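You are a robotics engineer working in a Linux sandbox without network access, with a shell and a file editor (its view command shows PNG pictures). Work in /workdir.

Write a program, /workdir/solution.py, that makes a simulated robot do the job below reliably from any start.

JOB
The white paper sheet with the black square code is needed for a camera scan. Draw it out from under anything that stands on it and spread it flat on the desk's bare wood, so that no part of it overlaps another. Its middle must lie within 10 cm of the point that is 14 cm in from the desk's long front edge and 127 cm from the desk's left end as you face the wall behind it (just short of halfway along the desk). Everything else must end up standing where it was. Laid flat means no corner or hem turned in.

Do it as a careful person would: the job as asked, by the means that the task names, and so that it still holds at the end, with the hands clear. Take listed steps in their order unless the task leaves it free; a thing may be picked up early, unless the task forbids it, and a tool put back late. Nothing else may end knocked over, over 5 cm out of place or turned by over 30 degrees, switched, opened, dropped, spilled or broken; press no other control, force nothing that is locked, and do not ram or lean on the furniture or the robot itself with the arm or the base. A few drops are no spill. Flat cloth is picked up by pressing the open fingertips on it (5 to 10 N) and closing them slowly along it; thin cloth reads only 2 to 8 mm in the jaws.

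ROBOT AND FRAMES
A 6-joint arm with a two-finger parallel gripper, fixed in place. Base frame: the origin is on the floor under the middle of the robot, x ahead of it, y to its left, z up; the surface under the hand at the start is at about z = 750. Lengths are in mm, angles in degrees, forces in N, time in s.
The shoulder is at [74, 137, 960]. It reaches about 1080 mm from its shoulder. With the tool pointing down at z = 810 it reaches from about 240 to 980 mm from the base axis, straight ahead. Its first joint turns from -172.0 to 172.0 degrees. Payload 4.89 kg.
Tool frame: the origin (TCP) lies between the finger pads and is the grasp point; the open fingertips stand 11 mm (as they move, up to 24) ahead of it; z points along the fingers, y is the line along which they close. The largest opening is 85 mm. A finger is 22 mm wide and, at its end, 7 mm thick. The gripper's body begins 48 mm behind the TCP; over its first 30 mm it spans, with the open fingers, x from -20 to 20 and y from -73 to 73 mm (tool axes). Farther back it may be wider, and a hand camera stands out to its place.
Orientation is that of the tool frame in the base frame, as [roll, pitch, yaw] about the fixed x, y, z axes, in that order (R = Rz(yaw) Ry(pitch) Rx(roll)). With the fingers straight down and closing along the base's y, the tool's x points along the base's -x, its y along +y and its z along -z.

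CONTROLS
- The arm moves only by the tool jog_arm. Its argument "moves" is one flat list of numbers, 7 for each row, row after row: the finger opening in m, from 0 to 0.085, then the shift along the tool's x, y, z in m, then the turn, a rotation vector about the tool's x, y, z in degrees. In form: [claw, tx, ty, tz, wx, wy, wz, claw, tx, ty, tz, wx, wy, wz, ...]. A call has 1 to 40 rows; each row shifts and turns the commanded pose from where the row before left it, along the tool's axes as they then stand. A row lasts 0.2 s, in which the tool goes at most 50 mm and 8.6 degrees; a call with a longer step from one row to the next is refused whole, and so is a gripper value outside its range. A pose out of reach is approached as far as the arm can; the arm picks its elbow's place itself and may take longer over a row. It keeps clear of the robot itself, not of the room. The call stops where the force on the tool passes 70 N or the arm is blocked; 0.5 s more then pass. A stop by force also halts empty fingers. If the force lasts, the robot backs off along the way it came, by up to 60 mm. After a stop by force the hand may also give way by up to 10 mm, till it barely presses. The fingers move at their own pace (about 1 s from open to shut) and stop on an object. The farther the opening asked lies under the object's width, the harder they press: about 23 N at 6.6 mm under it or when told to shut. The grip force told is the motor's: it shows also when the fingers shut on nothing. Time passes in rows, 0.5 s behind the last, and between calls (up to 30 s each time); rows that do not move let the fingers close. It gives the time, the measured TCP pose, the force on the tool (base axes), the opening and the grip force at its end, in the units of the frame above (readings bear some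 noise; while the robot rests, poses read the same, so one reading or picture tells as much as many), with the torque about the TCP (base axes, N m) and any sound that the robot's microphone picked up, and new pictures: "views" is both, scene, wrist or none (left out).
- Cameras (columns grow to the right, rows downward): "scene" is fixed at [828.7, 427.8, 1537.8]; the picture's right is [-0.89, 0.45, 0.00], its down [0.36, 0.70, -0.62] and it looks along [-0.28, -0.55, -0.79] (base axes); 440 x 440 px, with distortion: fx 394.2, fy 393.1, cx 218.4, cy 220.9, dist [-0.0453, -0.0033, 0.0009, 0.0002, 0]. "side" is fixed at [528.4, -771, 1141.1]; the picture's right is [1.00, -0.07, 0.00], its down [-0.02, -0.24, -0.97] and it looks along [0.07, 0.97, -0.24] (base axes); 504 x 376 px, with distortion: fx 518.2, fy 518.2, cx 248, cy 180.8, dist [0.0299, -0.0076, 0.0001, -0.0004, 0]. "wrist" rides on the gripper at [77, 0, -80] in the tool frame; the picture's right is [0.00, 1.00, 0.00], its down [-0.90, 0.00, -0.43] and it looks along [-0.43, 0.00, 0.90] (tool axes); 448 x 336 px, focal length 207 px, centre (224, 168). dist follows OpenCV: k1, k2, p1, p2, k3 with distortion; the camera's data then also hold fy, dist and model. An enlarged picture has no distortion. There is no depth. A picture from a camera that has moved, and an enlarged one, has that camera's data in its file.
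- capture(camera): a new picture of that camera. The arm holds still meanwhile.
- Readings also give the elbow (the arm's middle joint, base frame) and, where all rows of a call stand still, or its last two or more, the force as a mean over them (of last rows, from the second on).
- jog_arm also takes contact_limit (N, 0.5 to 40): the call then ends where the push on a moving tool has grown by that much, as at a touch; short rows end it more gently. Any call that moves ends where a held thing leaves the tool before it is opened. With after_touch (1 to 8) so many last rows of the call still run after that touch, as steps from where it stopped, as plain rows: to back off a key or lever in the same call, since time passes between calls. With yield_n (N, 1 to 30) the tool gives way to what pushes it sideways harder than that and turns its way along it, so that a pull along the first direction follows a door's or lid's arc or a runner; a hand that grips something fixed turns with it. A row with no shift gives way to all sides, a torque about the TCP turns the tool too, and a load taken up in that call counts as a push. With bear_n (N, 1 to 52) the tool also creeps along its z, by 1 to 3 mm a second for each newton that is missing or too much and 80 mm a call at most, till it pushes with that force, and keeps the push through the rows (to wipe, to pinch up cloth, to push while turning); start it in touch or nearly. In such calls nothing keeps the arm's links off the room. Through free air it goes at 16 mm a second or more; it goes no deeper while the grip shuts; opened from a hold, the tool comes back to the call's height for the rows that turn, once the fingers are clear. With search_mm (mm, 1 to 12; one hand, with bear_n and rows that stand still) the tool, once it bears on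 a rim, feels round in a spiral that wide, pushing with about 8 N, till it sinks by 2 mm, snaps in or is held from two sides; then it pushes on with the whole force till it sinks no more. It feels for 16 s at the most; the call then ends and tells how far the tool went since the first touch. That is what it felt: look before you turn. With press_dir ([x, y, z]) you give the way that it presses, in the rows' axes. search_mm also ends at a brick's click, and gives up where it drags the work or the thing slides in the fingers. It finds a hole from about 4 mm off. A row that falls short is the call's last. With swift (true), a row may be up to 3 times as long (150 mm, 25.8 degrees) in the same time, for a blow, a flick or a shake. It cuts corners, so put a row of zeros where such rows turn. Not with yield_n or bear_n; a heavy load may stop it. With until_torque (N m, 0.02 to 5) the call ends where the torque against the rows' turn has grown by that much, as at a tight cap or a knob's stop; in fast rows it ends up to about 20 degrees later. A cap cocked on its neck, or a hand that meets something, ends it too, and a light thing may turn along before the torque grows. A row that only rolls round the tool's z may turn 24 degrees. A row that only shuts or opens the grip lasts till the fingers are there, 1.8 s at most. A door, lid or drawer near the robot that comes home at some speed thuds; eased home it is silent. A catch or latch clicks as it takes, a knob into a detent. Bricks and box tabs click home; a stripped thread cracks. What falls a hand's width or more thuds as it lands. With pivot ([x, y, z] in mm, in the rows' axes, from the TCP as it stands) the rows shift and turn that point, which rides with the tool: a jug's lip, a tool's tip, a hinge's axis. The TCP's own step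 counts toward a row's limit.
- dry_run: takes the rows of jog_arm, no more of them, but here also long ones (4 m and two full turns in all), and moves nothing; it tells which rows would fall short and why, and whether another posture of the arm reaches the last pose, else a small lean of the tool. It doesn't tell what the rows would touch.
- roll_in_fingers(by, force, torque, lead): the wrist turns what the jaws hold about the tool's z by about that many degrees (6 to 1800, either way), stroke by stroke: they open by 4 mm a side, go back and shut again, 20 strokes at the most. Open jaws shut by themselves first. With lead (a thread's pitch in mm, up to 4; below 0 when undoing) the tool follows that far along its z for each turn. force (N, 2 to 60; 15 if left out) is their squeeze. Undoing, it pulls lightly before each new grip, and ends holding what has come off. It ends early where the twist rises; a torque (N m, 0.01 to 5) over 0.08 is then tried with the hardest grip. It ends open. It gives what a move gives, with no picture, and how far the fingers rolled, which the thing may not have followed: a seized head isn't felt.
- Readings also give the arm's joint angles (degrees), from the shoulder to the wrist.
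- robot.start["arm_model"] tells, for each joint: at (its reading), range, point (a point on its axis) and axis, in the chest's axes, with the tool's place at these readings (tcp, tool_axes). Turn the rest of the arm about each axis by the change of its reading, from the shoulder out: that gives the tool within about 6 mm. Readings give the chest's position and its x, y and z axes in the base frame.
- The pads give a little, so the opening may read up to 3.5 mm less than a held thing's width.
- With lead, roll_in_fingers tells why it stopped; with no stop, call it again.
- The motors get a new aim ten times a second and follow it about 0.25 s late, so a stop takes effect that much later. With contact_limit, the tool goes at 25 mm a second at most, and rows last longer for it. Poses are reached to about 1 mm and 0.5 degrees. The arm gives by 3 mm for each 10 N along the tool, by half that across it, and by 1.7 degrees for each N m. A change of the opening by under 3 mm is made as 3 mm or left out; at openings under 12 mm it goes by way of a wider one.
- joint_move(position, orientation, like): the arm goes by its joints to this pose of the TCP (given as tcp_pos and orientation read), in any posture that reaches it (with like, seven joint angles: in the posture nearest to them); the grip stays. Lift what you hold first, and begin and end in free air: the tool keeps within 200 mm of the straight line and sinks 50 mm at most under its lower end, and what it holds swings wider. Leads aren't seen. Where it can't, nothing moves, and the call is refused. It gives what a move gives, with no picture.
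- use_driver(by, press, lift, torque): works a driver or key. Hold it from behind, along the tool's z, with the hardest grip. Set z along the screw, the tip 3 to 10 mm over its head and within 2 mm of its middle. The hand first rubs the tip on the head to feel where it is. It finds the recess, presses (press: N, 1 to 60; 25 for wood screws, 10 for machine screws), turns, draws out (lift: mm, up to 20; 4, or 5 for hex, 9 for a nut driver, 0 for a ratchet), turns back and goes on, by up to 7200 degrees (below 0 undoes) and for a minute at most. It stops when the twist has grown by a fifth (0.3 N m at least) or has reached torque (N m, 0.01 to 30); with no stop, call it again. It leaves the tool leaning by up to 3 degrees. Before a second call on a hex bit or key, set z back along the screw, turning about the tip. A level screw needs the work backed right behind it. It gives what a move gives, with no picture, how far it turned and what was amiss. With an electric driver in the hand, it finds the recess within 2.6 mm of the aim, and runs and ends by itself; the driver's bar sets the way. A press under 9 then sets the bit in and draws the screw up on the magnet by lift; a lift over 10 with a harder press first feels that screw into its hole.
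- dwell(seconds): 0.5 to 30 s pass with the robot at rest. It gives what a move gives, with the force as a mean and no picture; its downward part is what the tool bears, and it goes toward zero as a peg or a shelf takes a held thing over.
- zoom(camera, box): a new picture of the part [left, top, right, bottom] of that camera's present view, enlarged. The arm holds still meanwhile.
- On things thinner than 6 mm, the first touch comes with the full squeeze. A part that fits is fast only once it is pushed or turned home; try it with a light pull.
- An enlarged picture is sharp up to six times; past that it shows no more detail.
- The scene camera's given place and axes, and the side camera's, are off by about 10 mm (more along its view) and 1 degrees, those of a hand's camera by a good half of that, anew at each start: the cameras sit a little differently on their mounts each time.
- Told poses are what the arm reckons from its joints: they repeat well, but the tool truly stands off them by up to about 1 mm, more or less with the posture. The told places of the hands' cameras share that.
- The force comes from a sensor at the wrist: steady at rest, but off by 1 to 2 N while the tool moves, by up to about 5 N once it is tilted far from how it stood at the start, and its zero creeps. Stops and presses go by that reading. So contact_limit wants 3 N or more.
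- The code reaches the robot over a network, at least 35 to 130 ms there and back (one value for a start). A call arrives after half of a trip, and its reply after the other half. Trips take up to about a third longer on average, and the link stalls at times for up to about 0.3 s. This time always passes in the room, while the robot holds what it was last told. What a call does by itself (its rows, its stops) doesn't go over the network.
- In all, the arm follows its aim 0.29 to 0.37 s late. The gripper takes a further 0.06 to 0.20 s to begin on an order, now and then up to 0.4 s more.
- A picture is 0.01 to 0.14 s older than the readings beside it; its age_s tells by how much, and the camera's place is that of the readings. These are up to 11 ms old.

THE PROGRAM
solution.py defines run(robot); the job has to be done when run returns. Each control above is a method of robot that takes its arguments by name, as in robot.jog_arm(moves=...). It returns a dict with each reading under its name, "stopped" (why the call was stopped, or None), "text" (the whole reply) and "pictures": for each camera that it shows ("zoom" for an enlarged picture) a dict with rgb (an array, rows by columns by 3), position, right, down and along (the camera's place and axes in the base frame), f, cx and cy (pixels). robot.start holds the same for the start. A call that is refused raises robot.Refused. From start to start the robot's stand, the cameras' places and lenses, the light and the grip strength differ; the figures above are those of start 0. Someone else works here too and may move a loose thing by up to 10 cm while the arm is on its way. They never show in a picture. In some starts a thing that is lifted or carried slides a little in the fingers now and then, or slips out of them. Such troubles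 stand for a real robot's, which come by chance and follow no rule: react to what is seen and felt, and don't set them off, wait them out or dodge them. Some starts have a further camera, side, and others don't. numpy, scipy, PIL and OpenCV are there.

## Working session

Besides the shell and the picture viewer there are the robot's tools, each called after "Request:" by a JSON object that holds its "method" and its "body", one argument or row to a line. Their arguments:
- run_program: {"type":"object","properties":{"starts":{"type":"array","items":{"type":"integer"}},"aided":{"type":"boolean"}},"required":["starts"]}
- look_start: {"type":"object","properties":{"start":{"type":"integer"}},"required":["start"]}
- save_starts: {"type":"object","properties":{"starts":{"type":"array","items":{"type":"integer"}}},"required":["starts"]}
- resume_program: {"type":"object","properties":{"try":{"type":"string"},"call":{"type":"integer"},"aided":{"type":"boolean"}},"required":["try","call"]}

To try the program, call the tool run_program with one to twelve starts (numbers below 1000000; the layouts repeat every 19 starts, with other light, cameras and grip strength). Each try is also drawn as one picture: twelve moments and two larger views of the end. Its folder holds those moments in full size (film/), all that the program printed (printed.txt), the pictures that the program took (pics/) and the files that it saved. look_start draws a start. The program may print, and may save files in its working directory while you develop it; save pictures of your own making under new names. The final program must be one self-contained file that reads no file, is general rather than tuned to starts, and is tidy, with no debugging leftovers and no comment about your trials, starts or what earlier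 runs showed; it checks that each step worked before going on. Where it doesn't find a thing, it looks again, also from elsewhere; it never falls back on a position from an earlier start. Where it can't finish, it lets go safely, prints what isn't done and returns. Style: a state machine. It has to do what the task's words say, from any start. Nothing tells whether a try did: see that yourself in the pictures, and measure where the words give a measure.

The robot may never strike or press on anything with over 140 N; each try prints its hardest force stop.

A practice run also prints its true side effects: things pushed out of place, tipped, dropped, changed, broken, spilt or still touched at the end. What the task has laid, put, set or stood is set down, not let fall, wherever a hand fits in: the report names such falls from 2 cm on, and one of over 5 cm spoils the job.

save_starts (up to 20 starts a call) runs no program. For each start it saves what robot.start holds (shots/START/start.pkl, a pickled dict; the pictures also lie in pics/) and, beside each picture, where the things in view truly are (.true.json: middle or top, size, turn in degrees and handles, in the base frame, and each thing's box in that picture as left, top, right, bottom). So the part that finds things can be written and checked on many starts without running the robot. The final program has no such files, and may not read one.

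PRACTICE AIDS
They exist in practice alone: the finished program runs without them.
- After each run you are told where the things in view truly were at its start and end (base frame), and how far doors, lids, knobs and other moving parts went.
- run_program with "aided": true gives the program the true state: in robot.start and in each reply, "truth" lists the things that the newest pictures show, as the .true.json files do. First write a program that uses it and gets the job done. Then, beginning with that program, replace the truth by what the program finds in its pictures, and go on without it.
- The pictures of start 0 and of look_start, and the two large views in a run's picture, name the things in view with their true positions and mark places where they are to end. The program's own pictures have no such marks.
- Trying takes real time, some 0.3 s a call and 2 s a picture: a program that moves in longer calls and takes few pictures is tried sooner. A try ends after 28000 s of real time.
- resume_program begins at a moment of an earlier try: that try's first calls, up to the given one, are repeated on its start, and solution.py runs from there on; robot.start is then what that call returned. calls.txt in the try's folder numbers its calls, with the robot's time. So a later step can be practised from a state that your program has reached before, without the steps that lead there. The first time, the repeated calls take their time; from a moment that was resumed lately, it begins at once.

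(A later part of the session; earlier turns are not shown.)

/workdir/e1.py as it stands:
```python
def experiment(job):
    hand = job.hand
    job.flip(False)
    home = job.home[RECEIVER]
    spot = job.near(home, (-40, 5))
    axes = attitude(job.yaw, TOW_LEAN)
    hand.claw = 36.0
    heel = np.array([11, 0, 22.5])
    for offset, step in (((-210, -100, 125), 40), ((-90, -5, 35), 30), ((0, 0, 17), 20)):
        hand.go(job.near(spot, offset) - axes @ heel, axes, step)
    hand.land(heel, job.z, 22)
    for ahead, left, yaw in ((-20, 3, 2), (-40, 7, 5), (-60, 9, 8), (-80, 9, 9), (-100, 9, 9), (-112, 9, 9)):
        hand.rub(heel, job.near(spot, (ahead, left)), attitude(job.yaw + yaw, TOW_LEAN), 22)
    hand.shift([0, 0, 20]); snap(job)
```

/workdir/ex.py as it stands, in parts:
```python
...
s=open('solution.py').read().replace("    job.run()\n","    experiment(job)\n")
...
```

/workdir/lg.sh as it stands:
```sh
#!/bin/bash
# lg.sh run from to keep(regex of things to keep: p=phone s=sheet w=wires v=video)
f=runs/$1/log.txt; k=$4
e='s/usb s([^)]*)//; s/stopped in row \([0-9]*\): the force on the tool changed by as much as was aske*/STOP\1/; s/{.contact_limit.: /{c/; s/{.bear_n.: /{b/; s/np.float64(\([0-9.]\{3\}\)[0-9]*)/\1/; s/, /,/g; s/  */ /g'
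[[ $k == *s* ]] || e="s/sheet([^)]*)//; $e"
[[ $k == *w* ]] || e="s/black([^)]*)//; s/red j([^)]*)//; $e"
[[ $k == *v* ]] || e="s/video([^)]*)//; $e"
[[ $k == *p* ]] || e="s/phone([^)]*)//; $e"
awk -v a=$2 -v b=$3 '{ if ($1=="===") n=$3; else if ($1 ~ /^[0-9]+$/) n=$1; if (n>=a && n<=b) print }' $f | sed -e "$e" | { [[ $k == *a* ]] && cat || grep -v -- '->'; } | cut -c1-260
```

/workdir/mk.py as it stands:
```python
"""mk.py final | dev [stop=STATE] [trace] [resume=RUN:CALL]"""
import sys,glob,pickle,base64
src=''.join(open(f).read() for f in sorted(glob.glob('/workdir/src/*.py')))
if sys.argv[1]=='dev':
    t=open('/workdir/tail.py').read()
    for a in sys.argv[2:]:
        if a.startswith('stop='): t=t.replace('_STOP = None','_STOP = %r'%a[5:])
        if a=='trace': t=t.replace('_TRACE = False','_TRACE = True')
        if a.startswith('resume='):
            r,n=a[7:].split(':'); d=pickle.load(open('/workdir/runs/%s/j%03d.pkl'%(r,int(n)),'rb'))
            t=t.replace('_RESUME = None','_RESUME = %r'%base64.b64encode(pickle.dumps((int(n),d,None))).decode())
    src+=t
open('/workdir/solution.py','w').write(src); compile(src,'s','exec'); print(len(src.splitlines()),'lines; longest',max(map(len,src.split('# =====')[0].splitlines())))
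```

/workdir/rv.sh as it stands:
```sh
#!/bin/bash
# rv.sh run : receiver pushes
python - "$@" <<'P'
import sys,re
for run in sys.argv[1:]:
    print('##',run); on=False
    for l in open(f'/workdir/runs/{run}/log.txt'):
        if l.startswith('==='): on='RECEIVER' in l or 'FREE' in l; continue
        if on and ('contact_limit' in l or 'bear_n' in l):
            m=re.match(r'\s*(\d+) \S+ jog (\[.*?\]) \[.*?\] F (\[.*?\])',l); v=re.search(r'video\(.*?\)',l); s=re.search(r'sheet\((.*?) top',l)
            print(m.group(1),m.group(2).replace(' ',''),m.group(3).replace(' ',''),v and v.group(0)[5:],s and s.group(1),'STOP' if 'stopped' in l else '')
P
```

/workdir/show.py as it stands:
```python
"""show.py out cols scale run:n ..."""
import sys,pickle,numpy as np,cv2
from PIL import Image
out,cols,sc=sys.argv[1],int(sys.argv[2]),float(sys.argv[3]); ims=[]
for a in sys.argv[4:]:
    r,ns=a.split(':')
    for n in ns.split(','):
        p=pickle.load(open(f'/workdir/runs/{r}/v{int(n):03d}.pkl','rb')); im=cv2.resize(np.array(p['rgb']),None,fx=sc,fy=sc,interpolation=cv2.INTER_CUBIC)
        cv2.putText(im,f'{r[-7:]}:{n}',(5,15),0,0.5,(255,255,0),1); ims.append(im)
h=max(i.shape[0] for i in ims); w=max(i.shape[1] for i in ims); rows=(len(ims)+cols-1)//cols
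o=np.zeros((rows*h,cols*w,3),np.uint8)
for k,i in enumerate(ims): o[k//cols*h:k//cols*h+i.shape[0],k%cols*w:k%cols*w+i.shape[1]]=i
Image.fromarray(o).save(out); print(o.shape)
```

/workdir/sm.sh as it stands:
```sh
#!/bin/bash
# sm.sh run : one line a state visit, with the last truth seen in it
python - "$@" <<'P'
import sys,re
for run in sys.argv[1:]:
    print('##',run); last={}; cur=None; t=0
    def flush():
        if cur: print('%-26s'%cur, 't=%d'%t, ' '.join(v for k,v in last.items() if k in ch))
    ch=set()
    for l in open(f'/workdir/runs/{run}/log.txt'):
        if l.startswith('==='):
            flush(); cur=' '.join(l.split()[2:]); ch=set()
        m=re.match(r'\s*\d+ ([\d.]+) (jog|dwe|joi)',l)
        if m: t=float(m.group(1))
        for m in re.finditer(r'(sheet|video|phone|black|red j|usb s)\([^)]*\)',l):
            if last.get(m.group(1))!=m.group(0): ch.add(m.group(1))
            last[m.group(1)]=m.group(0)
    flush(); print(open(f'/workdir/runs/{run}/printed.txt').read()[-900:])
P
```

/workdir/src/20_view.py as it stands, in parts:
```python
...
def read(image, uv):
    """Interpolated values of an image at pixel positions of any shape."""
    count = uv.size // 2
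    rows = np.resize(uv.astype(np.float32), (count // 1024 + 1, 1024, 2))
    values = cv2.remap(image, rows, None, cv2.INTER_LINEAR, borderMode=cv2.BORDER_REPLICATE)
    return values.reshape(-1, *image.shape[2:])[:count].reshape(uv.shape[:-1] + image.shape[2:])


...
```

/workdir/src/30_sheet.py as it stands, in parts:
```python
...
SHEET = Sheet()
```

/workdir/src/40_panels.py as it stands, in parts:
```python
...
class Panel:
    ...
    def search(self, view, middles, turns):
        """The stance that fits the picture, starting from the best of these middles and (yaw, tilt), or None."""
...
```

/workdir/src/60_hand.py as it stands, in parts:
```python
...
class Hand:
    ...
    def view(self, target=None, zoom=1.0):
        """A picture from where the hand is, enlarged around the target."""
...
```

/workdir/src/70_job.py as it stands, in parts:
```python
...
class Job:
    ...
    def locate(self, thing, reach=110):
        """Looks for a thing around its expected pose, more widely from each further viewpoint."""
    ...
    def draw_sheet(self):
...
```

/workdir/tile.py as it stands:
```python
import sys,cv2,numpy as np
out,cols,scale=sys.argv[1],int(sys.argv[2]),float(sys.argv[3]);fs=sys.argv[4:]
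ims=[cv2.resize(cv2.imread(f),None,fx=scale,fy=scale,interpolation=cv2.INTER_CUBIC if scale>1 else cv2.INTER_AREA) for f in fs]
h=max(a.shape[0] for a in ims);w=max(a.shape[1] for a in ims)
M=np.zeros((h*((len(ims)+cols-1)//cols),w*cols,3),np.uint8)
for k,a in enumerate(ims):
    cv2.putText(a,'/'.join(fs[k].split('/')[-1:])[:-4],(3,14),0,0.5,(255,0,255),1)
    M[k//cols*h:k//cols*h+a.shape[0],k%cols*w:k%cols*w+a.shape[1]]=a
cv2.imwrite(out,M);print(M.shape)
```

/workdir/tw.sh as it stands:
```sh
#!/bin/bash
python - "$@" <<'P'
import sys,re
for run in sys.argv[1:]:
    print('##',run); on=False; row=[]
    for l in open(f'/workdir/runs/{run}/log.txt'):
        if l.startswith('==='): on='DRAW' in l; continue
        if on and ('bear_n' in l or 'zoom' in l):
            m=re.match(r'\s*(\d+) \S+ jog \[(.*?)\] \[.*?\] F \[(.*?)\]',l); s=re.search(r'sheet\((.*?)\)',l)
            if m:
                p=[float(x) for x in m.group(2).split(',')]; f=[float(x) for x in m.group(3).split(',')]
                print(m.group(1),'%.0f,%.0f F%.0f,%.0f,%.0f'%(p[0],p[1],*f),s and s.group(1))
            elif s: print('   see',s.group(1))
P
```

View /tmp/a.png

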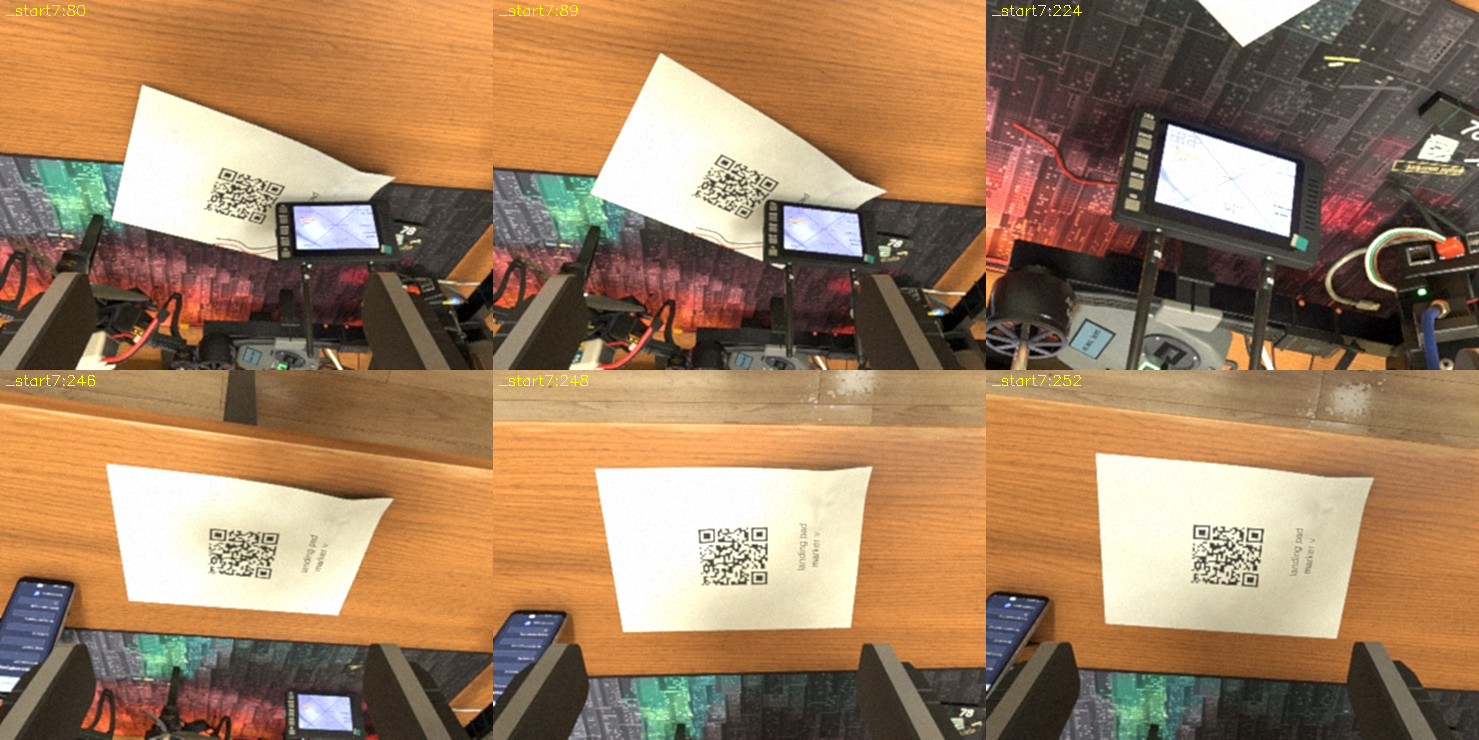

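```bash
cd /workdir; ls runs/039_start7/pics | grep -E '^0(7[0-9])' | tr '\n' ' '; python tile.py /tmp/a.png 3 1.2 runs/039_start7/pics/07[1-6]_wrist.png runs/039_start8/pics/07[2-4]_wrist.png; ./tw.sh 039_start0 039_start2 039_start5
```

```text
075_zoom.json 075_zoom.png ## 039_start0
   see 917,62,-22.6 top754 c0=753
71 893,183 F1,1,20 917,62,-22.6 top754 c0=753
72 877,183 F20,-0,21 905,63,-21.5 top763 c0=757
73 851,188 F17,-1,20 879,69,-21.3 top764 c0=753
74 828,192 F14,-0,22 867,76,-15.9 top763 c0=753
75 803,192 F14,2,22 845,77,-14.6 top758 c0=753
76 778,191 F14,2,23 818,76,-15.0 top758 c0=753
   see 816,76,-14.9 top761 c0=755
84 738,108 F-2,-1,13 816,76,-14.9 top760 c0=755
85 709,117 F5,-0,12 781,72,-25.2 top758 c0=754
   see 780,72,-25.4 top761 c0=755
## 039_start2
   see 917,13,-22.6 top754 c0=753
71 894,129 F-3,-0,21 917,13,-22.6 top758 c0=753
72 880,131 F18,-3,23 906,14,-21.7 top765 c0=753
73 852,136 F14,-2,20 880,20,-21.7 top760 c0=755
74 830,139 F11,1,22 865,24,-18.6 top758 c0=753
75 806,138 F12,1,21 841,24,-18.1 top757 c0=753
76 780,137 F11,1,20 815,23,-18.3 top755 c0=753
   see 813,23,-17.9 top755 c0=753
84 735,56 F-3,1,12 812,24,-17.8 top756 c0=754
85 709,59 F4,0,12 784,18,-24.2 top754 c0=750
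   see 783,18,-24.4 top755 c0=751
## 039_start5
   see 917,12,-22.6 top754 c0=753
71 893,129 F-4,-0,19 917,12,-22.6 top754 c0=753
72 878,131 F16,-4,21 904,14,-21.5 top763 c0=755
73 849,138 F12,-4,20 875,22,-20.5 top789 c0=753 open0.99
74 829,140 F10,-1,22 874,30,-11.8 top771 c0=758
75 803,140 F10,1,22 850,30,-10.9 top765 c0=755
76 777,140 F10,0,21 823,29,-11.4 top765 c0=756
   see 819,29,-11.8 top764 c0=755
84 747,35 F-4,1,13 819,29,-11.7 top762 c0=755
85 712,43 F4,-0,12 782,22,-24.5 top761 c0=756
   see 782,22,-24.5 top763 c0=754[ WARN:0@0.006] global loadsave.cpp:275 findDecoder imread_('runs/039_start7/pics/07[1-6]_wrist.png'): can't open/read file: check file path/integrity
Traceback (most recent call last):
  File "/workdir/tile.py", line 3, in <module>
    ims=[cv2.resize(cv2.imread(f),None,fx=scale,fy=scale,interpolation=cv2.INTER_CUBIC if scale>1 else cv2.INTER_AREA) for f in fs]
         ~~~~~~~~~~^^^^^^^^^^^^^^^^^^^^^^^^^^^^^^^^^^^^^^^^^^^^^^^^^^^^^^^^^^^^^^^^^^^^^^^^^^^^^^^^^^^^^^^^^^^^^^^^^^^
cv2.error: OpenCV(4.12.0) /io/opencv/modules/imgproc/src/resize.cpp:4208: error: (-215:Assertion failed) !ssize.empty() in function 'resize'
```

View /tmp/a.png

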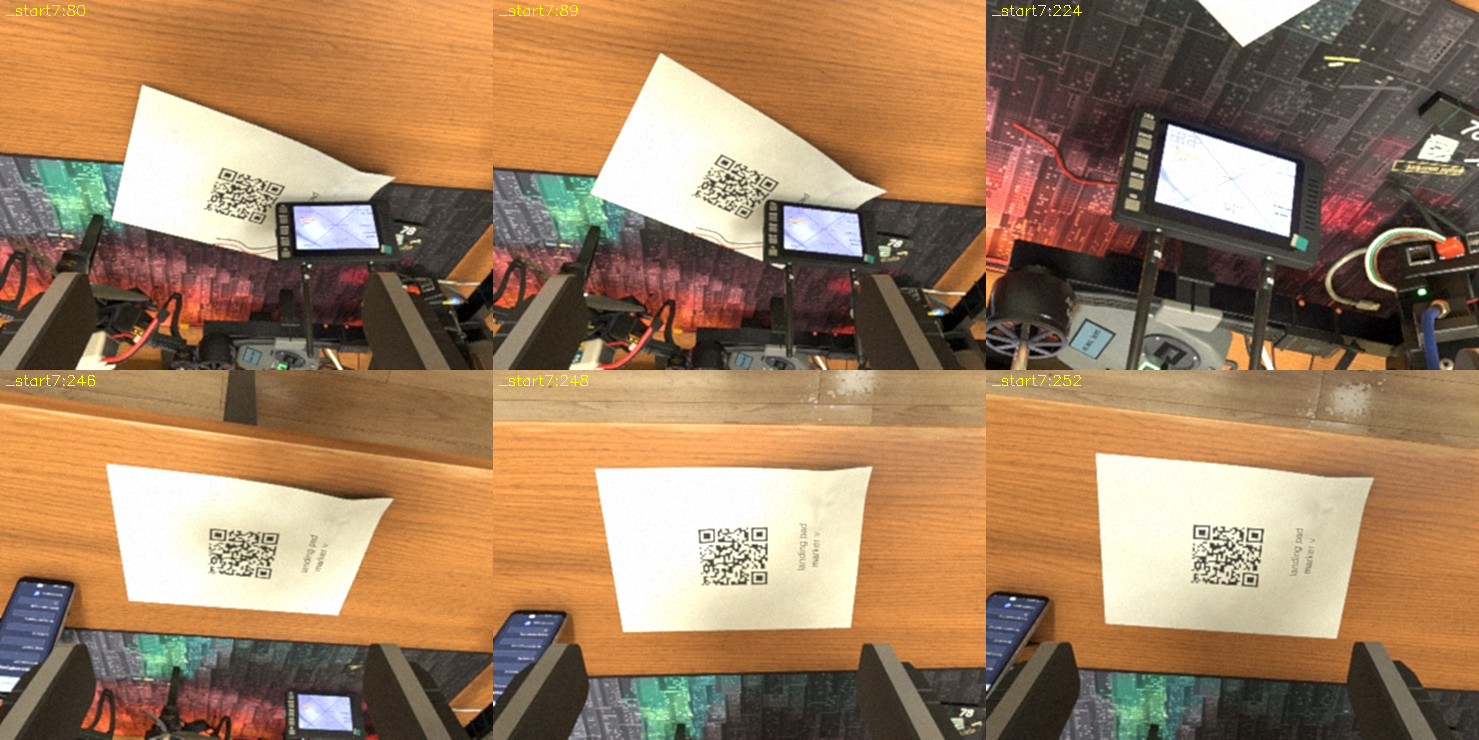

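```bash
cd /workdir; cat ex.py; cat > tow_e.py <<'E'
def experiment(job):
    global TOW_PATH, TOW_FORCE, TOW_SPOT, RAKE, TOW_LEAN
    TOW_PATH, TOW_FORCE, TOW_SPOT, RAKE, TOW_LEAN = @P@
    rub = job.hand.rub
    def rubbed(*a, **k):
        rub(*a, **k); job.hand.view()
    job.hand.rub = rubbed
    job.draw_sheet()
    job.hand.rub = rub
    job.draw_sheet()
    job.locate(SHEET)
E
cat > te.sh <<'E'
#!/bin/bash
# te.sh run:call 'params'
python - "$2" <<'P'
import sys
open('/workdir/e1.py','w').write(open('/workdir/tow_e.py').read().replace('@P@',sys.argv[1]))
P
python ex.py trace resume=$1 e1.py
E
chmod +x te.sh
cat > tw2.sh <<'E'
#!/bin/bash
python - "$@" <<'P'
import sys,re
for run in sys.argv[1:]:
    print('##',run)
    for l in open(f'/workdir/runs/{run}/log.txt'):
        if ('bear_n' in l or 'zoom' in l):
            m=re.match(r'\s*(\d+) \S+ jog \[(.*?)\] \[.*?\] F \[(.*?)\]',l); s=re.search(r'sheet\((.*?)\)',l); v=re.search(r'video\((.*?) t',l); u=re.search(r'usb s\((.*?) t',l)
            if m:
                p=[float(x) for x in m.group(2).split(',')]; f=[float(x) for x in m.group(3).split(',')]
                print(m.group(1),'%.0f,%.0f F%.0f,%.0f,%.0f'%(p[0],p[1],*f),s and s.group(1),v and v.group(1))
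            elif s: print('   see',s.group(1),'usb',u and u.group(1))
P
E
chmod +x tw2.sh; ./te.sh 039_start7:62 '((0.1,7,0),(0.2,13,0),(0.36,17,0),(0.55,18,0),(0.78,16,0),(1.0,12,0)), 22.0, (-40.0,10.0), 36.0, 38.0'
```

```text
"""ex.py resume=RUN:CALL file : builds solution.py = program + dev wrapper whose job.run is replaced by experiment(job) from file"""
import sys,subprocess
subprocess.run(['python','mk.py','dev']+[a for a in sys.argv[1:] if not a.endswith('.py')],check=True)
s=open('solution.py').read().replace("    job.run()\n","    experiment(job)\n")
s+='''
def snap(job, cam='wrist', box=None):
    r = job.hand.robot
    return r.capture(camera=cam) if box is None else r.zoom(camera=cam, box=box)
def scene_box(job, p, half=37):
    pic = job.hand.robot._r.capture(camera='scene')['pictures']['scene'] if not hasattr(job,'_sc') else job._sc
    if not hasattr(job,'_sc'): job.hand.robot.n += 1
    job._sc = pic
    u, v = View(pic, np.zeros(6)).pixels(np.array(p, float))
    return [int(u-half), int(v-half), int(u+half), int(v+half)]
'''+open([a for a in sys.argv[1:] if a.endswith('.py')][0]).read()
open('solution.py','w').write(s); compile(s,'s','exec')
1279 lines; longest 120
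```

Request:
{"method": "resume_program", "body": {
  "try": "039_start7",
  "call": 62,
  "aided": true
}}

```text
start 7: the program ran to its end; ended at 150 s after 33 calls; force stops 0; side effects: phone was pushed out of place; picture: runs/040_start7/film.png
truly, at the start (base frame, mm): marker sheet middle [917.0, -37.0, 753.0], its own corners [[877.0, 140.0, 753.0], [763.0, -134.0, 753.0], [957.0, -215.0, 753.0], [1071.0, 59.0, 754.0]], 100% lying open; desk front strip top [600.0, -420.0, 750.0], turned -90.0 degrees; propeller nut middle [659.0, 297.0, 907.0], turned -90.0 degrees; aisle side heavy motor middle [659.0, 297.0, 860.0], turned to -0.0 degrees (shut 0.0, open 360.0); usb stick middle [844.0, 194.0, 758.0], turned -4.0 degrees; outer whip aerial middle [961.0, 107.0, 877.0], turned to -0.0 degrees (shut 0.0, open 75.0)
truly, at the end (base frame, mm): marker sheet middle [781.0, -31.0, 752.0], its own corners [[751.0, 148.0, 753.0], [622.0, -119.0, 750.0], [811.0, -210.0, 753.0], [940.0, 57.0, 753.0]], 100% lying open; desk front strip top [600.0, -420.0, 750.0], turned -90.0 degrees; inner whip aerial middle [830.0, 34.0, 875.0], turned to -0.1 degrees (shut 0.0, open 75.0); receiver power button middle [807.0, 15.0, 825.0], slid to -0.0 (shut 0.0, open 1.0); receiver search button middle [803.0, 15.0, 811.0], slid to -0.0 (shut 0.0, open 1.0); receiver band button middle [799.0, 15.0, 798.0], slid to -0.0 (shut 0.0, open 1.0); receiver channel button middle [795.0, 16.0, 784.0], slid to -0.0 (shut 0.0, open 1.0); outer whip aerial middle [833.0, 111.0, 877.0], turned to -0.1 degrees (shut 0.0, open 75.0); receiver record button middle [790.0, 16.0, 771.0], slid to -0.0 (shut 0.0, open 1.0); lock nut middle [856.0, -206.0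, 877.0], turned -90.0 degrees; aisle side propeller middle [850.0, -190.0, 870.0], turned -90.0 degrees; video receiver middle [809.0, 77.0, 793.0], turned -92.0 degrees; aisle side small motor middle [856.0, -206.0, 857.0], turned to -0.0 degrees (shut 0.0, open 360.0); propeller nut middle [658.0, 298.0, 907.0], turned -90.0 degrees; phone middle [704.0, -376.0, 825.0], turned -91.0 degrees; receiver stand middle [849.0, 76.0, 770.0], turned to 58.0 degrees (shut 0.0, open 58.0)
truly, parts that move: aisle side heavy motor turns from 0 (shut) to 360 (open) degrees: -0 at the start, -0 to -0 on the way, 0 at the end; outer whip aerial turns from 0 (shut) to 75 (open) degrees: -0 at the start, -0.1 to -0 on the way, -0.1 at the end; aisle side small motor turns from 0 (shut) to 360 (open) degrees: 0 at the start, 0 to 0 on the way, -0 at the end; battery strap turns from 0 (shut) to 150 (open) degrees: -0 at the start, -0 to -0 on the way, -0 at the end; outer small motor turns from 0 (shut) to 360 (open) degrees: -0 at the start, -0 to -0 on the way, -0 at the end; phone stand turns from 0 (shut) to 44 (open) degrees: 44 at the start, 43.8 to 44 on the way, 43.8 at the end; inner whip aerial turns from 0 (shut) to 75 (open) degrees: -0 at the start, -0.1 to -0 on the way, -0.1 at the end; inner heavy motor turns from 0 (shut) to 360 (open) degrees: -0 at the start, -0 to -0 on the way, 0 at the end
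```

```bash
cd /workdir; ./tw2.sh $(ls runs | tail -1)
```

```text
## 040_start7
   see 917,-38,-22.6 top754 c0=753 usb None
72 891,81 F-6,3,21 917,-38,-22.6 top755 c0=753 939,72,793 y1
73 876,90 F14,-6,22 898,-31,-24.5 top764 c0=753 924,78,793 y-1
75 850,98 F12,-4,21 872,-22,-24.4 top763 c0=754 897,87,793 y0
77 829,99 F8,1,22 856,-19,-21.9 top755 c0=753 877,91,793 y2
79 804,96 F8,2,22 831,-21,-21.9 top755 c0=753 852,88,793 y2
81 778,92 F10,3,21 804,-26,-22.6 top755 c0=753 826,83,793 y1
   see 802,-26,-21.8 top758 c0=753 usb None
90 732,8 F-4,1,14 803,-26,-21.9 top757 c0=753 823,83,793 y2
91 712,8 F5,-0,13 781,-31,-25.8 top755 c0=752 809,77,793 y-2
   see 781,-31,-25.8 top757 c0=753 usb None
```

```bash
cd /workdir; python show.py /tmp/a.png 3 1.1 040_start7:74,76,78,80,82,86
```

```text
(740, 1479, 3)
```

View /tmp/a.png

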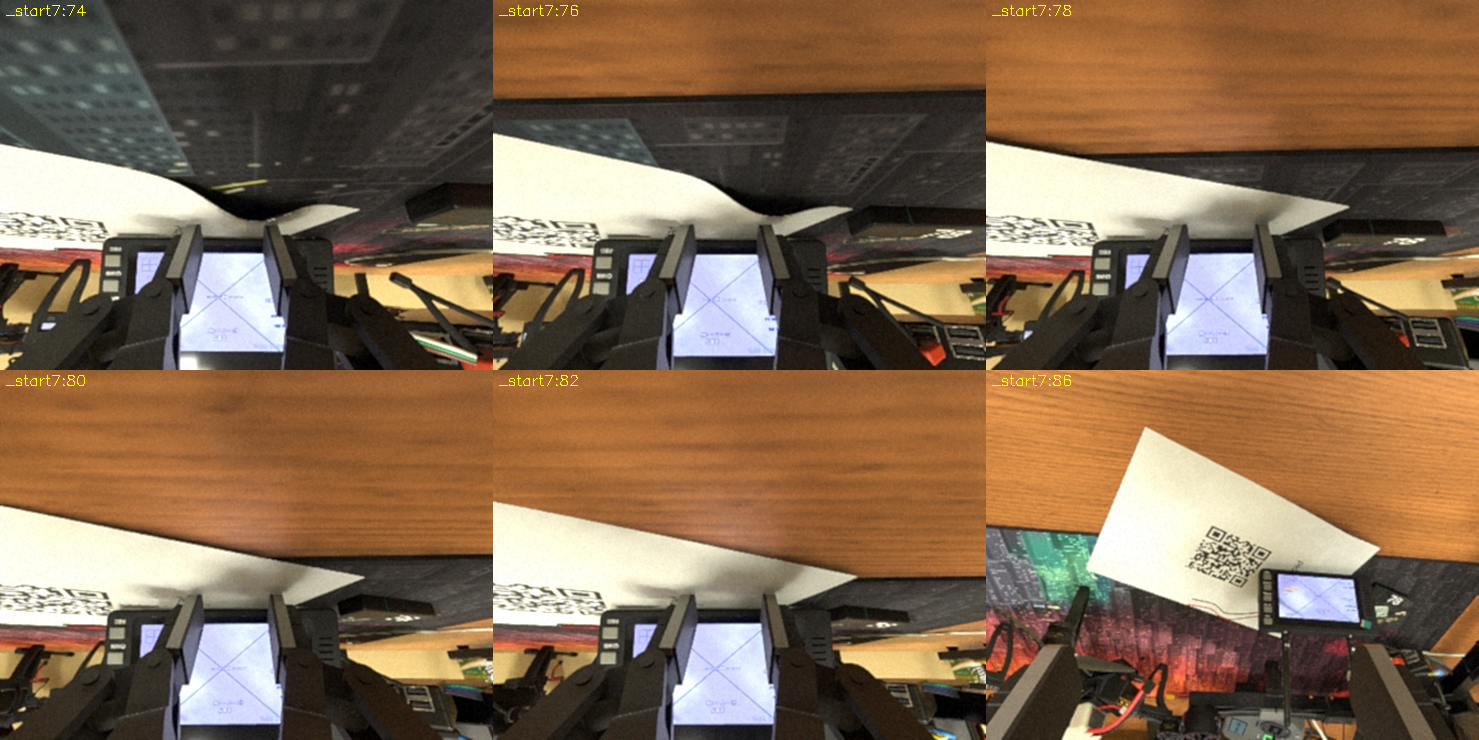

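```bash
cd /workdir; for s in 2 4 5 8; do ./sm.sh 039_start$s | grep -E '##|FREE|RECEIVER|WIRES|PHONE' | sed 's/ top[0-9]* c0=[0-9]*//; s/usb s([^)]*)//; s/  */ /g' | grep '(\|##' | cut -c1-150; done; python - <<'E'
import pickle
p=pickle.load(open('/workdir/runs/039_start0/v036.pkl','rb'))
import glob
for f in sorted(glob.glob('/workdir/runs/039_start0/v0*.pkl')):
    p=pickle.load(open(f,'rb'))
    t=[t for t in p['truth'] if t['name']=='usb stick']
    if t: print(t[0]); break
E
```

```text
## 039_start2
25 PARK_PHONE t=94 phone(705,-324,826 y-4 t81) black(1006,27,754) red j(1017,24,754) 
60 PARK_PHONE t=95 phone(710,-325,825 y-4 t77)
91 RETURN_WIRES t=205 sheet(784,18,-24.3) video(809,126,793 y-1 t73) black(1006,26,754) red j(1009,24,754)
124 FREE_SHEET t=233 sheet(842,19,-25.9) video(881,125,793 y0 t73)
138 FREE_SHEET t=252 sheet(768,4,-34.0) video(822,104,793 y-8 t73)
149 FREE_SHEET t=275 sheet(815,14,-32.7) video(894,114,793 y-2 t73)
163 FREE_SHEET t=295 sheet(725,9,-35.9) video(808,104,793 y-5 t73)
174 FREE_SHEET t=298 sheet(725,9,-35.9)
178 RETURN_RECEIVER t=324 sheet(739,2,-32.2) video(941,124,793 y1 t73)
210 RETURN_PHONE t=412 phone(930,-18,829 y-3 t81)
245 RETURN_PHONE t=412 phone(935,-19,828 y-4 t77)
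## 039_start4
25 PARK_PHONE t=96 phone(700,-371,826 y-3 t81) black(1006,-24,754) red j(1017,-26,754) 
60 PARK_PHONE t=97 phone(706,-371,825 y-3 t77)
92 RETURN_WIRES t=210 sheet(781,-30,-24.6) black(1000,-22,755) red j(1002,-26,754)
123 RETURN_WIRES t=213 black(1000,-22,754)
125 FREE_SHEET t=240 sheet(838,-32,-24.7) video(875,75,793 y0 t73)
139 FREE_SHEET t=258 sheet(767,-45,-32.3) video(817,56,793 y-7 t73)
150 FREE_SHEET t=282 sheet(822,-28,-34.4) video(886,66,793 y-2 t76)
164 FREE_SHEET t=301 sheet(743,-33,-37.5) video(811,58,793 y-5 t77)
175 FREE_SHEET t=324 sheet(807,-30,-33.1) video(879,66,793 y-2 t78)
189 FREE_SHEET t=343 sheet(732,-34,-36.4) video(811,57,793 y-5 t78)
200 FREE_SHEET t=366 sheet(769,-45,-27.6) video(879,65,793 y-1 t78)
214 FREE_SHEET t=385 sheet(698,-45,-27.9) video(827,65,793 y-35 t77)
225 FREE_SHEET t=388 sheet(698,-45,-28.2)
229 RETURN_RECEIVER t=417 sheet(698,-45,-28.2) video(937,65,793 y1 t73)
261 RETURN_PHONE t=503 phone(932,-67,829 y-3 t81)
296 RETURN_PHONE t=504 phone(937,-68,828 y-3 t77)
## 039_start5
25 PARK_PHONE t=95 phone(698,-328,826 y-3 t81) black(1006,26,754) red j(1017,24,754) 
60 PARK_PHONE t=96 phone(702,-328,825 y-3 t77)
91 RETURN_WIRES t=208 sheet(782,22,-24.5) black(1003,30,756) red j(1007,27,754)
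122 RETURN_WIRES t=211 black(1004,30,755)
124 FREE_SHEET t=237 sheet(845,20,-26.0) video(878,125,793 y0 t73) red j(1008,27,754)
138 FREE_SHEET t=255 sheet(778,2,-35.3) video(827,101,793 y-10 t73)
149 FREE_SHEET t=280 sheet(829,27,-40.6) video(897,113,793 y-3 t77)
163 FREE_SHEET t=299 sheet(742,23,-43.4) video(814,105,793 y-5 t77)
174 FREE_SHEET t=322 sheet(812,31,-42.1) video(884,114,793 y-2 t79)
188 FREE_SHEET t=341 sheet(735,27,-46.0) video(812,105,793 y-6 t80)
199 FREE_SHEET t=364 sheet(804,29,-41.9) video(883,113,793 y-2 t82)
213 FREE_SHEET t=384 sheet(732,26,-45.3) video(811,106,793 y-5 t90)
226 FREE_SHEET t=408 sheet(764,13,-35.5) video(881,113,793 y-2 t83)
242 FREE_SHEET t=427 sheet(689,12,-36.6) video(812,110,793 y-34 t90)
253 FREE_SHEET t=433 sheet(689,12,-36.9) video(812,109,793 y-34 t90)
259 RETURN_RECEIVER t=463 sheet(690,12,-36.7) video(939,113,793 y1 t73)
293 RETURN_PHONE t=525 phone(709,-283,826 y-4 t81)
314 RETURN_PHONE t=557 sheet(613,-83,0.8) phone(713,-81,826 y-3 t81)
337 RETURN_PHONE t=593 sheet(613,-83,0.8) phone(908,-14,829 y-3 t81)
362 RETURN_PHONE t=594 phone(911,-15,828 y-6 t78)
## 039_start8
25 PARK_PHONE t=93 phone(699,-322,826 y-2 t81) black(1006,26,754) red j(1017,24,754)
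60 PARK_PHONE t=94 phone(704,-322,825 y-2 t77)
91 RETURN_WIRES t=203 sheet(785,21,-25.0) video(811,129,793 y-1 t73) black(1001,27,754) red j(1004,25,754)
124 FREE_SHEET t=231 sheet(843,18,-26.7) video(880,125,793 y0 t74)
138 FREE_SHEET t=249 sheet(771,6,-34.4) video(822,106,793 y-8 t74)
149 FREE_SHEET t=272 sheet(828,18,-34.4) video(891,115,793 y-3 t74)
163 FREE_SHEET t=291 sheet(746,12,-38.6) video(815,104,793 y-6 t75)
174 FREE_SHEET t=313 sheet(809,8,-27.7) video(885,114,793 y-2 t75)
188 FREE_SHEET t=331 sheet(730,4,-31.4) video(812,104,793 y-6 t75)
199 FREE_SHEET t=334 sheet(730,4,-31.4)
203 RETURN_RECEIVER t=361 sheet(742,-2,-28.2) video(938,123,793 y1 t73) black(1002,28,754)
235 RETURN_PHONE t=445 phone(932,-18,829 y-3 t81)
270 RETURN_PHONE t=445 phone(935,-18,828 y-3 t78)
{'name': 'usb stick', 'centre': [844.0, 294.0, 758.0], 'size': [20.0, 10.0, 71.0], 'yaw': -4.0, 'tilt': 90, 'foot_top_z': [753.0, 762.0]}
```

```bash
cd /workdir; ./rv.sh 039_start0 | head -42;  ./rv.sh 035_start5 | head -30; grep -n "PUSH_" old/src_035/70_job.py | head
```

```text
## 039_start0
131 [763.3,181.0,802.6] [4.5,2.0,1.8] (808,180,793 y-2 t73) 780,72,-25.4 
132 [782.7,179.1,802.7] [4.4,2.6,1.3] (808,180,793 y-2 t73) 780,72,-25.4 
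133 [800.2,180.3,802.9] [3.4,1.9,1.4] (825,180,793 y-4 t73) 790,73,-27.4 
134 [818.1,178.6,802.6] [3.3,2.8,2.6] (843,178,793 y-5 t73) 805,72,-28.8 
135 [835.6,177.4,802.6] [3.5,2.5,1.7] (860,177,793 y-3 t73) 825,71,-27.6 
136 [853.5,175.1,803.2] [3.7,2.5,1.7] (878,176,793 y0 t73) 845,70,-26.1 
145 [753.2,74.9,774.7] [-0.1,0.3,0.6] (877,176,793 y-1 t74) 845,70,-26.2 STOP
146 [753.4,74.9,774.6] [-3.3,0.2,10.8] (877,176,793 y-1 t74) 845,70,-26.2 
147 [683.0,74.7,774.5] [4.5,0.0,10.3] (822,156,793 y-8 t74) 775,56,-34.0 
156 [777.5,162.3,803.0] [4.8,2.5,1.8] (822,156,793 y-8 t74) 775,56,-33.9 
157 [797.3,159.1,802.5] [3.8,2.0,0.9] (822,156,793 y-8 t73) 775,56,-34.0 
158 [814.6,153.2,803.4] [3.2,2.9,2.3] (839,155,793 y8 t73) 814,47,-20.5 
159 [832.5,153.0,802.5] [2.7,2.6,1.9] (857,158,793 y14 t78) 825,55,-22.0 
160 [850.0,159.5,802.7] [2.9,2.5,1.6] (875,163,793 y11 t78) 836,62,-25.4 
161 [866.8,166.1,802.6] [4.3,2.8,1.4] (892,165,793 y-3 t78) 832,76,-38.5 
170 [750.9,107.3,774.6] [0.1,0.5,0.7] (892,165,793 y-3 t79) 832,76,-38.4 STOP
171 [751.0,107.3,774.5] [-3.0,0.6,10.9] (892,165,793 y-3 t79) 832,76,-38.4 
172 [667.6,107.1,774.6] [4.5,0.0,10.2] (813,155,793 y-6 t79) 748,70,-42.4 
181 [769.6,158.6,803.9] [4.8,1.8,1.7] (813,155,793 y-6 t79) 748,70,-42.4 
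182 [788.3,156.3,802.7] [3.8,2.3,1.3] (814,154,793 y-6 t78) 748,70,-42.4 
183 [806.1,150.9,802.6] [2.9,2.2,2.1] (831,154,793 y8 t78) 784,57,-29.4 
184 [824.7,152.4,803.1] [3.6,2.2,1.6] (849,158,793 y14 t79) 812,57,-24.0 
185 [841.9,157.4,802.5] [3.1,2.8,2.3] (867,161,793 y11 t79) 818,61,-26.7 
186 [858.3,164.6,802.5] [3.3,1.8,1.8] (884,164,793 y-2 t79) 816,74,-37.4 
195 [747.0,109.7,774.5] [-0.1,0.2,0.9] (883,164,793 y-2 t79) 816,74,-37.4 STOP
196 [747.1,109.7,774.4] [-3.1,0.2,11.2] (883,164,793 y-2 t79) 816,74,-37.4 
197 [671.2,109.1,774.5] [4.7,0.2,10.4] (811,156,793 y-5 t79) 738,69,-40.6 
206 [766.2,158.1,802.2] [4.9,2.2,1.7] (811,156,793 y-5 t79) 738,69,-40.7 
207 [785.6,157.0,803.3] [4.9,2.0,0.8] (811,156,793 y-5 t79) 738,69,-40.7 
208 [802.5,151.5,802.8] [3.2,2.6,1.8] (827,155,793 y8 t79) 768,58,-30.7 
209 [821.0,153.8,802.5] [2.8,2.5,1.8] (846,159,793 y13 t79) 795,56,-25.9 
210 [838.2,158.9,802.2] [2.5,2.2,1.8] (863,163,793 y10 t79) 802,61,-27.6 
211 [855.4,164.8,802.9] [3.6,1.9,1.5] (881,166,793 y-1 t80) 802,71,-35.0 
220 [750.8,110.6,774.8] [0.3,0.6,0.6] (880,165,793 y-1 t80) 802,71,-34.9 STOP
221 [750.9,110.6,774.7] [-2.6,0.6,10.8] (880,165,793 y-1 t80) 802,71,-34.9 
222 [677.5,109.9,774.5] [4.3,0.3,9.7] (810,159,793 y-3 t80) 727,68,-37.3 
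231 [763.9,160.7,802.8] [5.0,1.9,1.4] (810,159,793 y-3 t80) 727,68,-37.3 
232 [784.7,160.7,802.5] [3.5,2.2,1.6] (810,159,793 y-3 t80) 727,68,-37.3 
233 [802.9,156.5,802.9] [2.9,2.6,1.7] (828,158,793 y6 t80) 750,58,-31.1 
234 [819.4,157.0,802.7] [3.2,2.3,2.0] (845,160,793 y10 t81) 762,57,-28.9 
235 [837.7,161.8,802.5] [3.1,2.5,1.3] (863,164,793 y7 t81) 764,58,-29.2 
## 035_start5
129 [756.8,128.5,778.0] [-1.9,-0.1,-1.1] (809,129,793 y-1 t73) 784,20,-23.9 
130 [776.7,128.3,778.2] [-2.1,-0.2,-1.2] (809,129,793 y-1 t73) 784,20,-23.9 
131 [798.0,126.6,778.6] [-2.5,0.1,-0.5] (831,128,793 y0 t73) 784,20,-24.0 
132 [819.8,124.0,777.7] [-2.0,-0.2,-1.4] (853,126,793 y0 t73) 784,20,-24.0 
133 [841.7,122.1,777.5] [-2.4,-0.1,-1.3] (874,124,793 y1 t73) 791,20,-24.2 
134 [862.9,119.9,778.4] [-1.9,-0.6,-1.2] (895,122,793 y1 t73) 804,18,-24.1 
135 [884.1,119.7,777.8] [-2.1,-0.4,-0.9] (917,122,793 y1 t74) 810,19,-23.9 
136 [906.4,118.9,778.6] [-2.2,-0.1,-1.2] (939,121,793 y1 t74) 810,19,-23.9 
145 [746.9,58.7,774.9] [-0.5,0.3,1.3] (938,121,793 y1 t74) 810,19,-23.9 STOP
146 [747.0,58.7,774.8] [-3.0,0.2,9.4] (938,121,793 y1 t74) 810,19,-23.9 
147 [659.6,59.1,774.8] [3.4,0.4,10.0] (864,114,793 y-23 t73) 722,17,-25.7 
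154 [815.2,133.4,778.3] [-0.9,-1.2,-1.2] (863,114,793 y-23 t73) 722,17,-25.7 
155 [833.2,125.6,778.4] [-1.1,-1.3,-2.0] (864,114,793 y-23 t73) 722,17,-25.7 
156 [850.5,124.0,777.7] [-1.7,-0.9,-0.6] (881,111,793 y-14 t73) 722,17,-25.7 
157 [868.3,121.5,779.3] [-3.7,-0.6,1.0] (900,109,793 y-5 t73) 722,17,-25.8 
158 [887.4,119.0,777.9] [-3.1,0.3,0.6] (920,109,793 y1 t73) 722,17,-25.8 
159 [905.1,119.7,778.5] [-3.8,-0.3,0.1] (938,109,793 y1 t73) 722,17,-25.8 
57:PUSH_HEIGHT, PUSH_LEAN = 20.0, 42.0
489:        axes = attitude(pose[2], PUSH_LEAN)
490:        toe = np.r_[pose[:2], self.z] + turn('z', pose[2]) @ (np.array([-12, 0, PUSH_HEIGHT]) + offset)
```

```bash
cd /workdir; for r in $(ls runs | grep -E '^03[1-5]'); do echo -n "$r: "; ./rv.sh $r | grep -o '([0-9]*,[-0-9]*,[0-9]* y[-0-9]* t[0-9]*) [0-9]*' | sed 's/(\([0-9]*\),[-0-9]*,[0-9]* y\([-0-9]*\) t\([0-9]*\)) \([0-9]*\)/\1\/\2\/t\3\/s\4/' | uniq | tr '\n' ' '; echo; done; sed -n '/def return_receiver/,/^def run/p' old/src_035/70_job.py; sed -n '/def free_sheet/,/def lay_sheet/p' old/src_035/70_job.py
```

```text
031_start3: 808/-1/t73/s784 830/0/t73/s784 852/0/t73/s792 873/1/t73/s806 893/1/t77/s824 915/1/t77/s827 936/1/t77/s832 854/-2/t77/s744 875/-1/t77/s744 896/0/t77/s744 916/1/t77/s744 937/1/t76/s744 
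032_start1: 810/-1/t73/s785 830/-1/t73/s785 852/0/t73/s785 874/0/t73/s790 894/1/t76/s806 915/1/t76/s811 936/1/t76/s812 936/1/t76/s811 856/-16/t73/s720 876/-10/t73/s721 895/-4/t73/s721 917/0/t73/s721 938/0/t73/s721 
033_start1: 
034_start1: 
035_start0: 808/-1/t73/s784 809/-1/t73/s784 830/-1/t73/s784 852/1/t73/s784 873/1/t73/s799 895/1/t74/s812 914/1/t81/s823 937/1/t81/s824 936/1/t81/s824 852/-7/t81/s732 871/-4/t81/s732 893/-1/t81/s732 914/1/t81/s732 936/1/t81/s732 
035_start2: 808/-1/t73/s783 810/-1/t73/s783 832/-1/t73/s783 855/-1/t73/s786 873/1/t78/s794 895/1/t78/s800 918/1/t78/s800 940/0/t78/s800 884/-41/t78/s713 885/-40/t78/s713 903/-25/t78/s713 925/-8/t78/s713 940/1/t78/s713 
035_start4: 
035_start5: 809/-1/t73/s784 831/0/t73/s784 853/0/t73/s784 874/1/t73/s791 895/1/t73/s804 917/1/t74/s810 939/1/t74/s810 938/1/t74/s810 864/-23/t73/s722 863/-23/t73/s722 864/-23/t73/s722 881/-14/t73/s722 900/-5/t73/s722 920/1/t73/s722 938/1/t73/s722 
035_start7: 811/-1/t73/s786 832/-1/t73/s786 853/0/t73/s790 874/0/t73/s800 896/1/t75/s808 916/1/t75/s812 938/1/t75/s812 938/1/t74/s812 861/-20/t73/s724 862/-20/t73/s724 880/-12/t73/s724 899/-5/t73/s724 919/1/t73/s724 939/1/t73/s724 
035_start8: 810/-1/t73/s786 831/-1/t73/s786 853/0/t73/s786 873/0/t73/s789 894/1/t77/s804 915/1/t79/s808 936/1/t79/s808 863/-36/t79/s721 877/-21/t79/s721 896/-8/t79/s731 917/0/t79/s747 937/1/t78/s763 937/1/t78/s764 893/-34/t73/s674 893/-34/t73/s673 917/-17/t73/s673 940/-2/t73/s673 
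    def return_receiver(self):
        pose, home = self.locate(RECEIVER), self.home[RECEIVER]
        distance, angle = apart(pose, home)
        short = self.depth(home) - self.depth(pose)
        if distance < 20 and short < 8 and angle < 8:
            return State.FREE_SHEET
        hand = self.hand
        hand.claw = FORK
        hand.go(*self.push_stance(pose, (-120, -70, 120)))
        hand.go(*self.push_stance(pose, (-55, 0, 30)), step=30)
        try:
            hand.creep(*self.push_stance(pose, (-20, 0, 0)))
            for share in np.linspace(0, 1, int(distance / 25) + 2):
                halt = pose + (home - pose) * np.minimum(share * np.array([1, 1.5, 1.5]), 1)
                hand.creep(*self.push_stance(halt), step=3.0, limit=10.0)
                self.seen[RECEIVER] = halt
        finally:
            hand.shift(turn('z', self.yaw) @ [-60, 0, 20])
            hand.go(self.near(hand.tcp, (-90, -80, 150)), hand.axes)
        return State.RETURN_RECEIVER

    def push_stance(self, pose, offset=(0, 0, 0)):
        """The hand's pose with both spread fingertips on the receiver's screen, moved by offset."""
        axes = attitude(pose[2], PUSH_LEAN)
        toe = np.r_[pose[:2], self.z] + turn('z', pose[2]) @ (np.array([-12, 0, PUSH_HEIGHT]) + offset)
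        return toe - axes @ TOE, axes


def run(robot):
    def free_sheet(self):
        sheet, receiver = self.locate(SHEET, 150), self.seen[RECEIVER]
        if not self.on_sheet(place(receiver, RECEIVER_FEET), 4):
            return State.LAY_SHEET
        spots = self.press_spots(sheet)
        spot = spots[np.linalg.norm((spots - receiver[:2]) * [0.3, 1], axis=1).argmin()]
        pull = min(90.0, self.depth(receiver) - DRAWN_DEPTH)
        self.slide(sheet, spot, [np.r_[self.near(sheet, (-pull, 0))[:2], sheet[2]]], 10.0)
        return State.RETURN_RECEIVER

    def lay_sheet(self):
```

```bash
cd /workdir; ./lg.sh 039_start7 260 286 p | cut -c1-200; python show.py /tmp/a.png 3 1.1 039_start7:277,279,282,287 039_start0:364,371
```

```text
260 zoom phone(704,-376,825 y-1 t77)
261 436.2 jog [696.9,-376.6,807.3] [-179.7,-78.0,-2.4] F [-4.8,1.9,0.0] op 85.2 0.0 {c6.0} phone(704,-376,825 y-1 t77)
262 437.7 jog [696.8,-376.5,807.6] [-179.8,-78.0,-1.8] F [-4.6,3.0,0.8] op 72.1 27.4 
263 capture phone(705,-377,825 y-2 t77)
 held True [ 702.4 -377.9 825.4 -1.6 77.2] seat [18.6 1.2 1.8] -0.8
264 439.3 jog [699.6,-376.3,819.9] [177.9,-79.6,-0.1] F [-4.5,2.1,-1.1] op 72.1 26.4 {c5.0} phone(707,-376,838 y-2 t78)
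265 capture phone(707,-376,838 y-2 t78)
 held True [ 704.8 -377.3 837.8 -2.2 78.3] seat [18.6 0.9 1.9] -1.3
266 443.4 jog [702.7,-299.6,819.8] [-177.6,-80.2,-4.6] F [-4.4,2.2,-1.3] op 72.1 26.7 {c5.0} phone(710,-300,838 y-2 t79)
267 capture phone(710,-300,838 y-2 t79)
 held True [ 707.3 -300.9 838.1 -2.2 79.3] seat [18.9 1. 1.5] -0.9
268 447.5 jog [704.5,-221.0,818.8] [-179.8,-79.8,-2.4] F [-3.9,1.8,-0.6] op 72.1 27.0 {c5.0} phone(711,-221,837 y-2 t79)
269 capture phone(711,-221,837 y-2 t79)
 held True [ 709.2 -222.1 836.9 -2.2 79. ] seat [18.6 0.9 1.5] -0.8
270 451.7 jog [707.4,-144.2,818.0] [178.6,-80.2,-1.2] F [-4.1,1.9,-1.3] op 72.1 26.8 {c5.0} phone(714,-144,836 y-2 t79) 
271 capture phone(714,-144,836 y-2 t79) 
 held True [ 711.5 -145.7 836.3 -2.6 79.5] seat [18.8 1.4 1. ] -0.7
272 455.9 jog [710.6,-68.0,819.1] [-179.8,-79.7,-3.3] F [-4.6,2.6,-1.5] op 72.1 26.8 {c5.0} phone(718,-68,829 y-3 t77) 
273 capture phone(718,-68,829 y-3 t77) 
 held True [715.8 -69.1 829.8 -3.1 77.1] seat [11.5 0.8 3.3] -2.6
274 459.8 jog [780.6,-66.5,826.8] [-179.7,-81.4,-2.9] F [-4.5,1.8,-1.1] op 72.1 26.5 {c5.0} phone(788,-66,837 y-3 t79) 
275 capture phone(788,-66,837 y-3 t79) 
 held True [785.1 -67.5 837.9 -2.6 79.1] seat [11.7 0.8 2.8] -2.3
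276 463.8 jog [851.9,-67.0,826.1] [-179.7,-81.4,-3.3] F [-4.6,2.6,-1.3] op 72.1 26.9 {c5.0} phone(859,-67,836 y-3 t79) 
277 capture phone(859,-67,836 y-3 t79) 
 held True [857.5 -68.3 836.5 -3. 78.4] seat [11.1 1. 4. ] -3.0
278 467.1 jog [902.1,-66.4,827.3] [-179.7,-81.4,-3.3] F [-4.8,2.6,-0.9] op 72.1 26.8 {c5.0} STOP12 phone(909,-66,838 y-3 t79) 
279 capture phone(909,-66,838 y-3 t79) 
 held True [906.2 -67.6 838.1 -3. 79.6] seat [11.3 1. 2.5] -1.8
280 468.2 jog [901.6,-67.1,823.7] [-179.4,-83.0,-3.6] F [-4.6,2.4,-1.0] op 72.1 26.9 {c5.0} phone(908,-67,834 y-3 t81) 
281 470.0 jog [901.8,-67.1,818.5] [-179.3,-83.0,-3.7] F [-4.3,2.3,1.0] op 72.1 27.3 {c3.0} STOP6 phone(908,-67,829 y-3 t81) 
282 capture phone(908,-67,829 y-3 t81) 
 held True [906. -68.4 829.2 -3. 81.1] seat [11.1 1. 2.9] -1.9
283 471.6 jog [901.8,-67.1,818.5] [-179.3,-83.1,-3.7] F [-4.5,2.5,1.1] op 85.2 0.1 
284 473.5 jog [822.3,-62.4,828.4] [-179.5,-83.1,-3.6] F [-4.0,2.4,0.4] op 85.2 0.0 
285 475.3 jog [712.8,-57.8,879.3] [179.6,-77.9,-2.6] F [-3.4,2.8,0.1] op 85.2 0.0 
=== call 285 RETURN_PHONE
286 476.2 jog [713.1,-57.9,879.1] [179.6,-77.9,-2.6] F [-3.1,2.6,-0.1] op 85.2 0.0 Traceback (most recent call last):
  File "/workdir/show.py", line 8, in <module>
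    p=pickle.load(open(f'/workdir/runs/{r}/v{int(n):03d}.pkl','rb')); im=cv2.resize(np.array(p['rgb']),None,fx=sc,fy=sc,interpolation=cv2.INTER_CUBIC)
                  ~~~~^^^^^^^^^^^^^^^^^^^^^^^^^^^^^^^^^^^^^^^^^^^^^
FileNotFoundError: [Errno 2] No such file or directory: '/workdir/runs/039_start0/v364.pkl'
```

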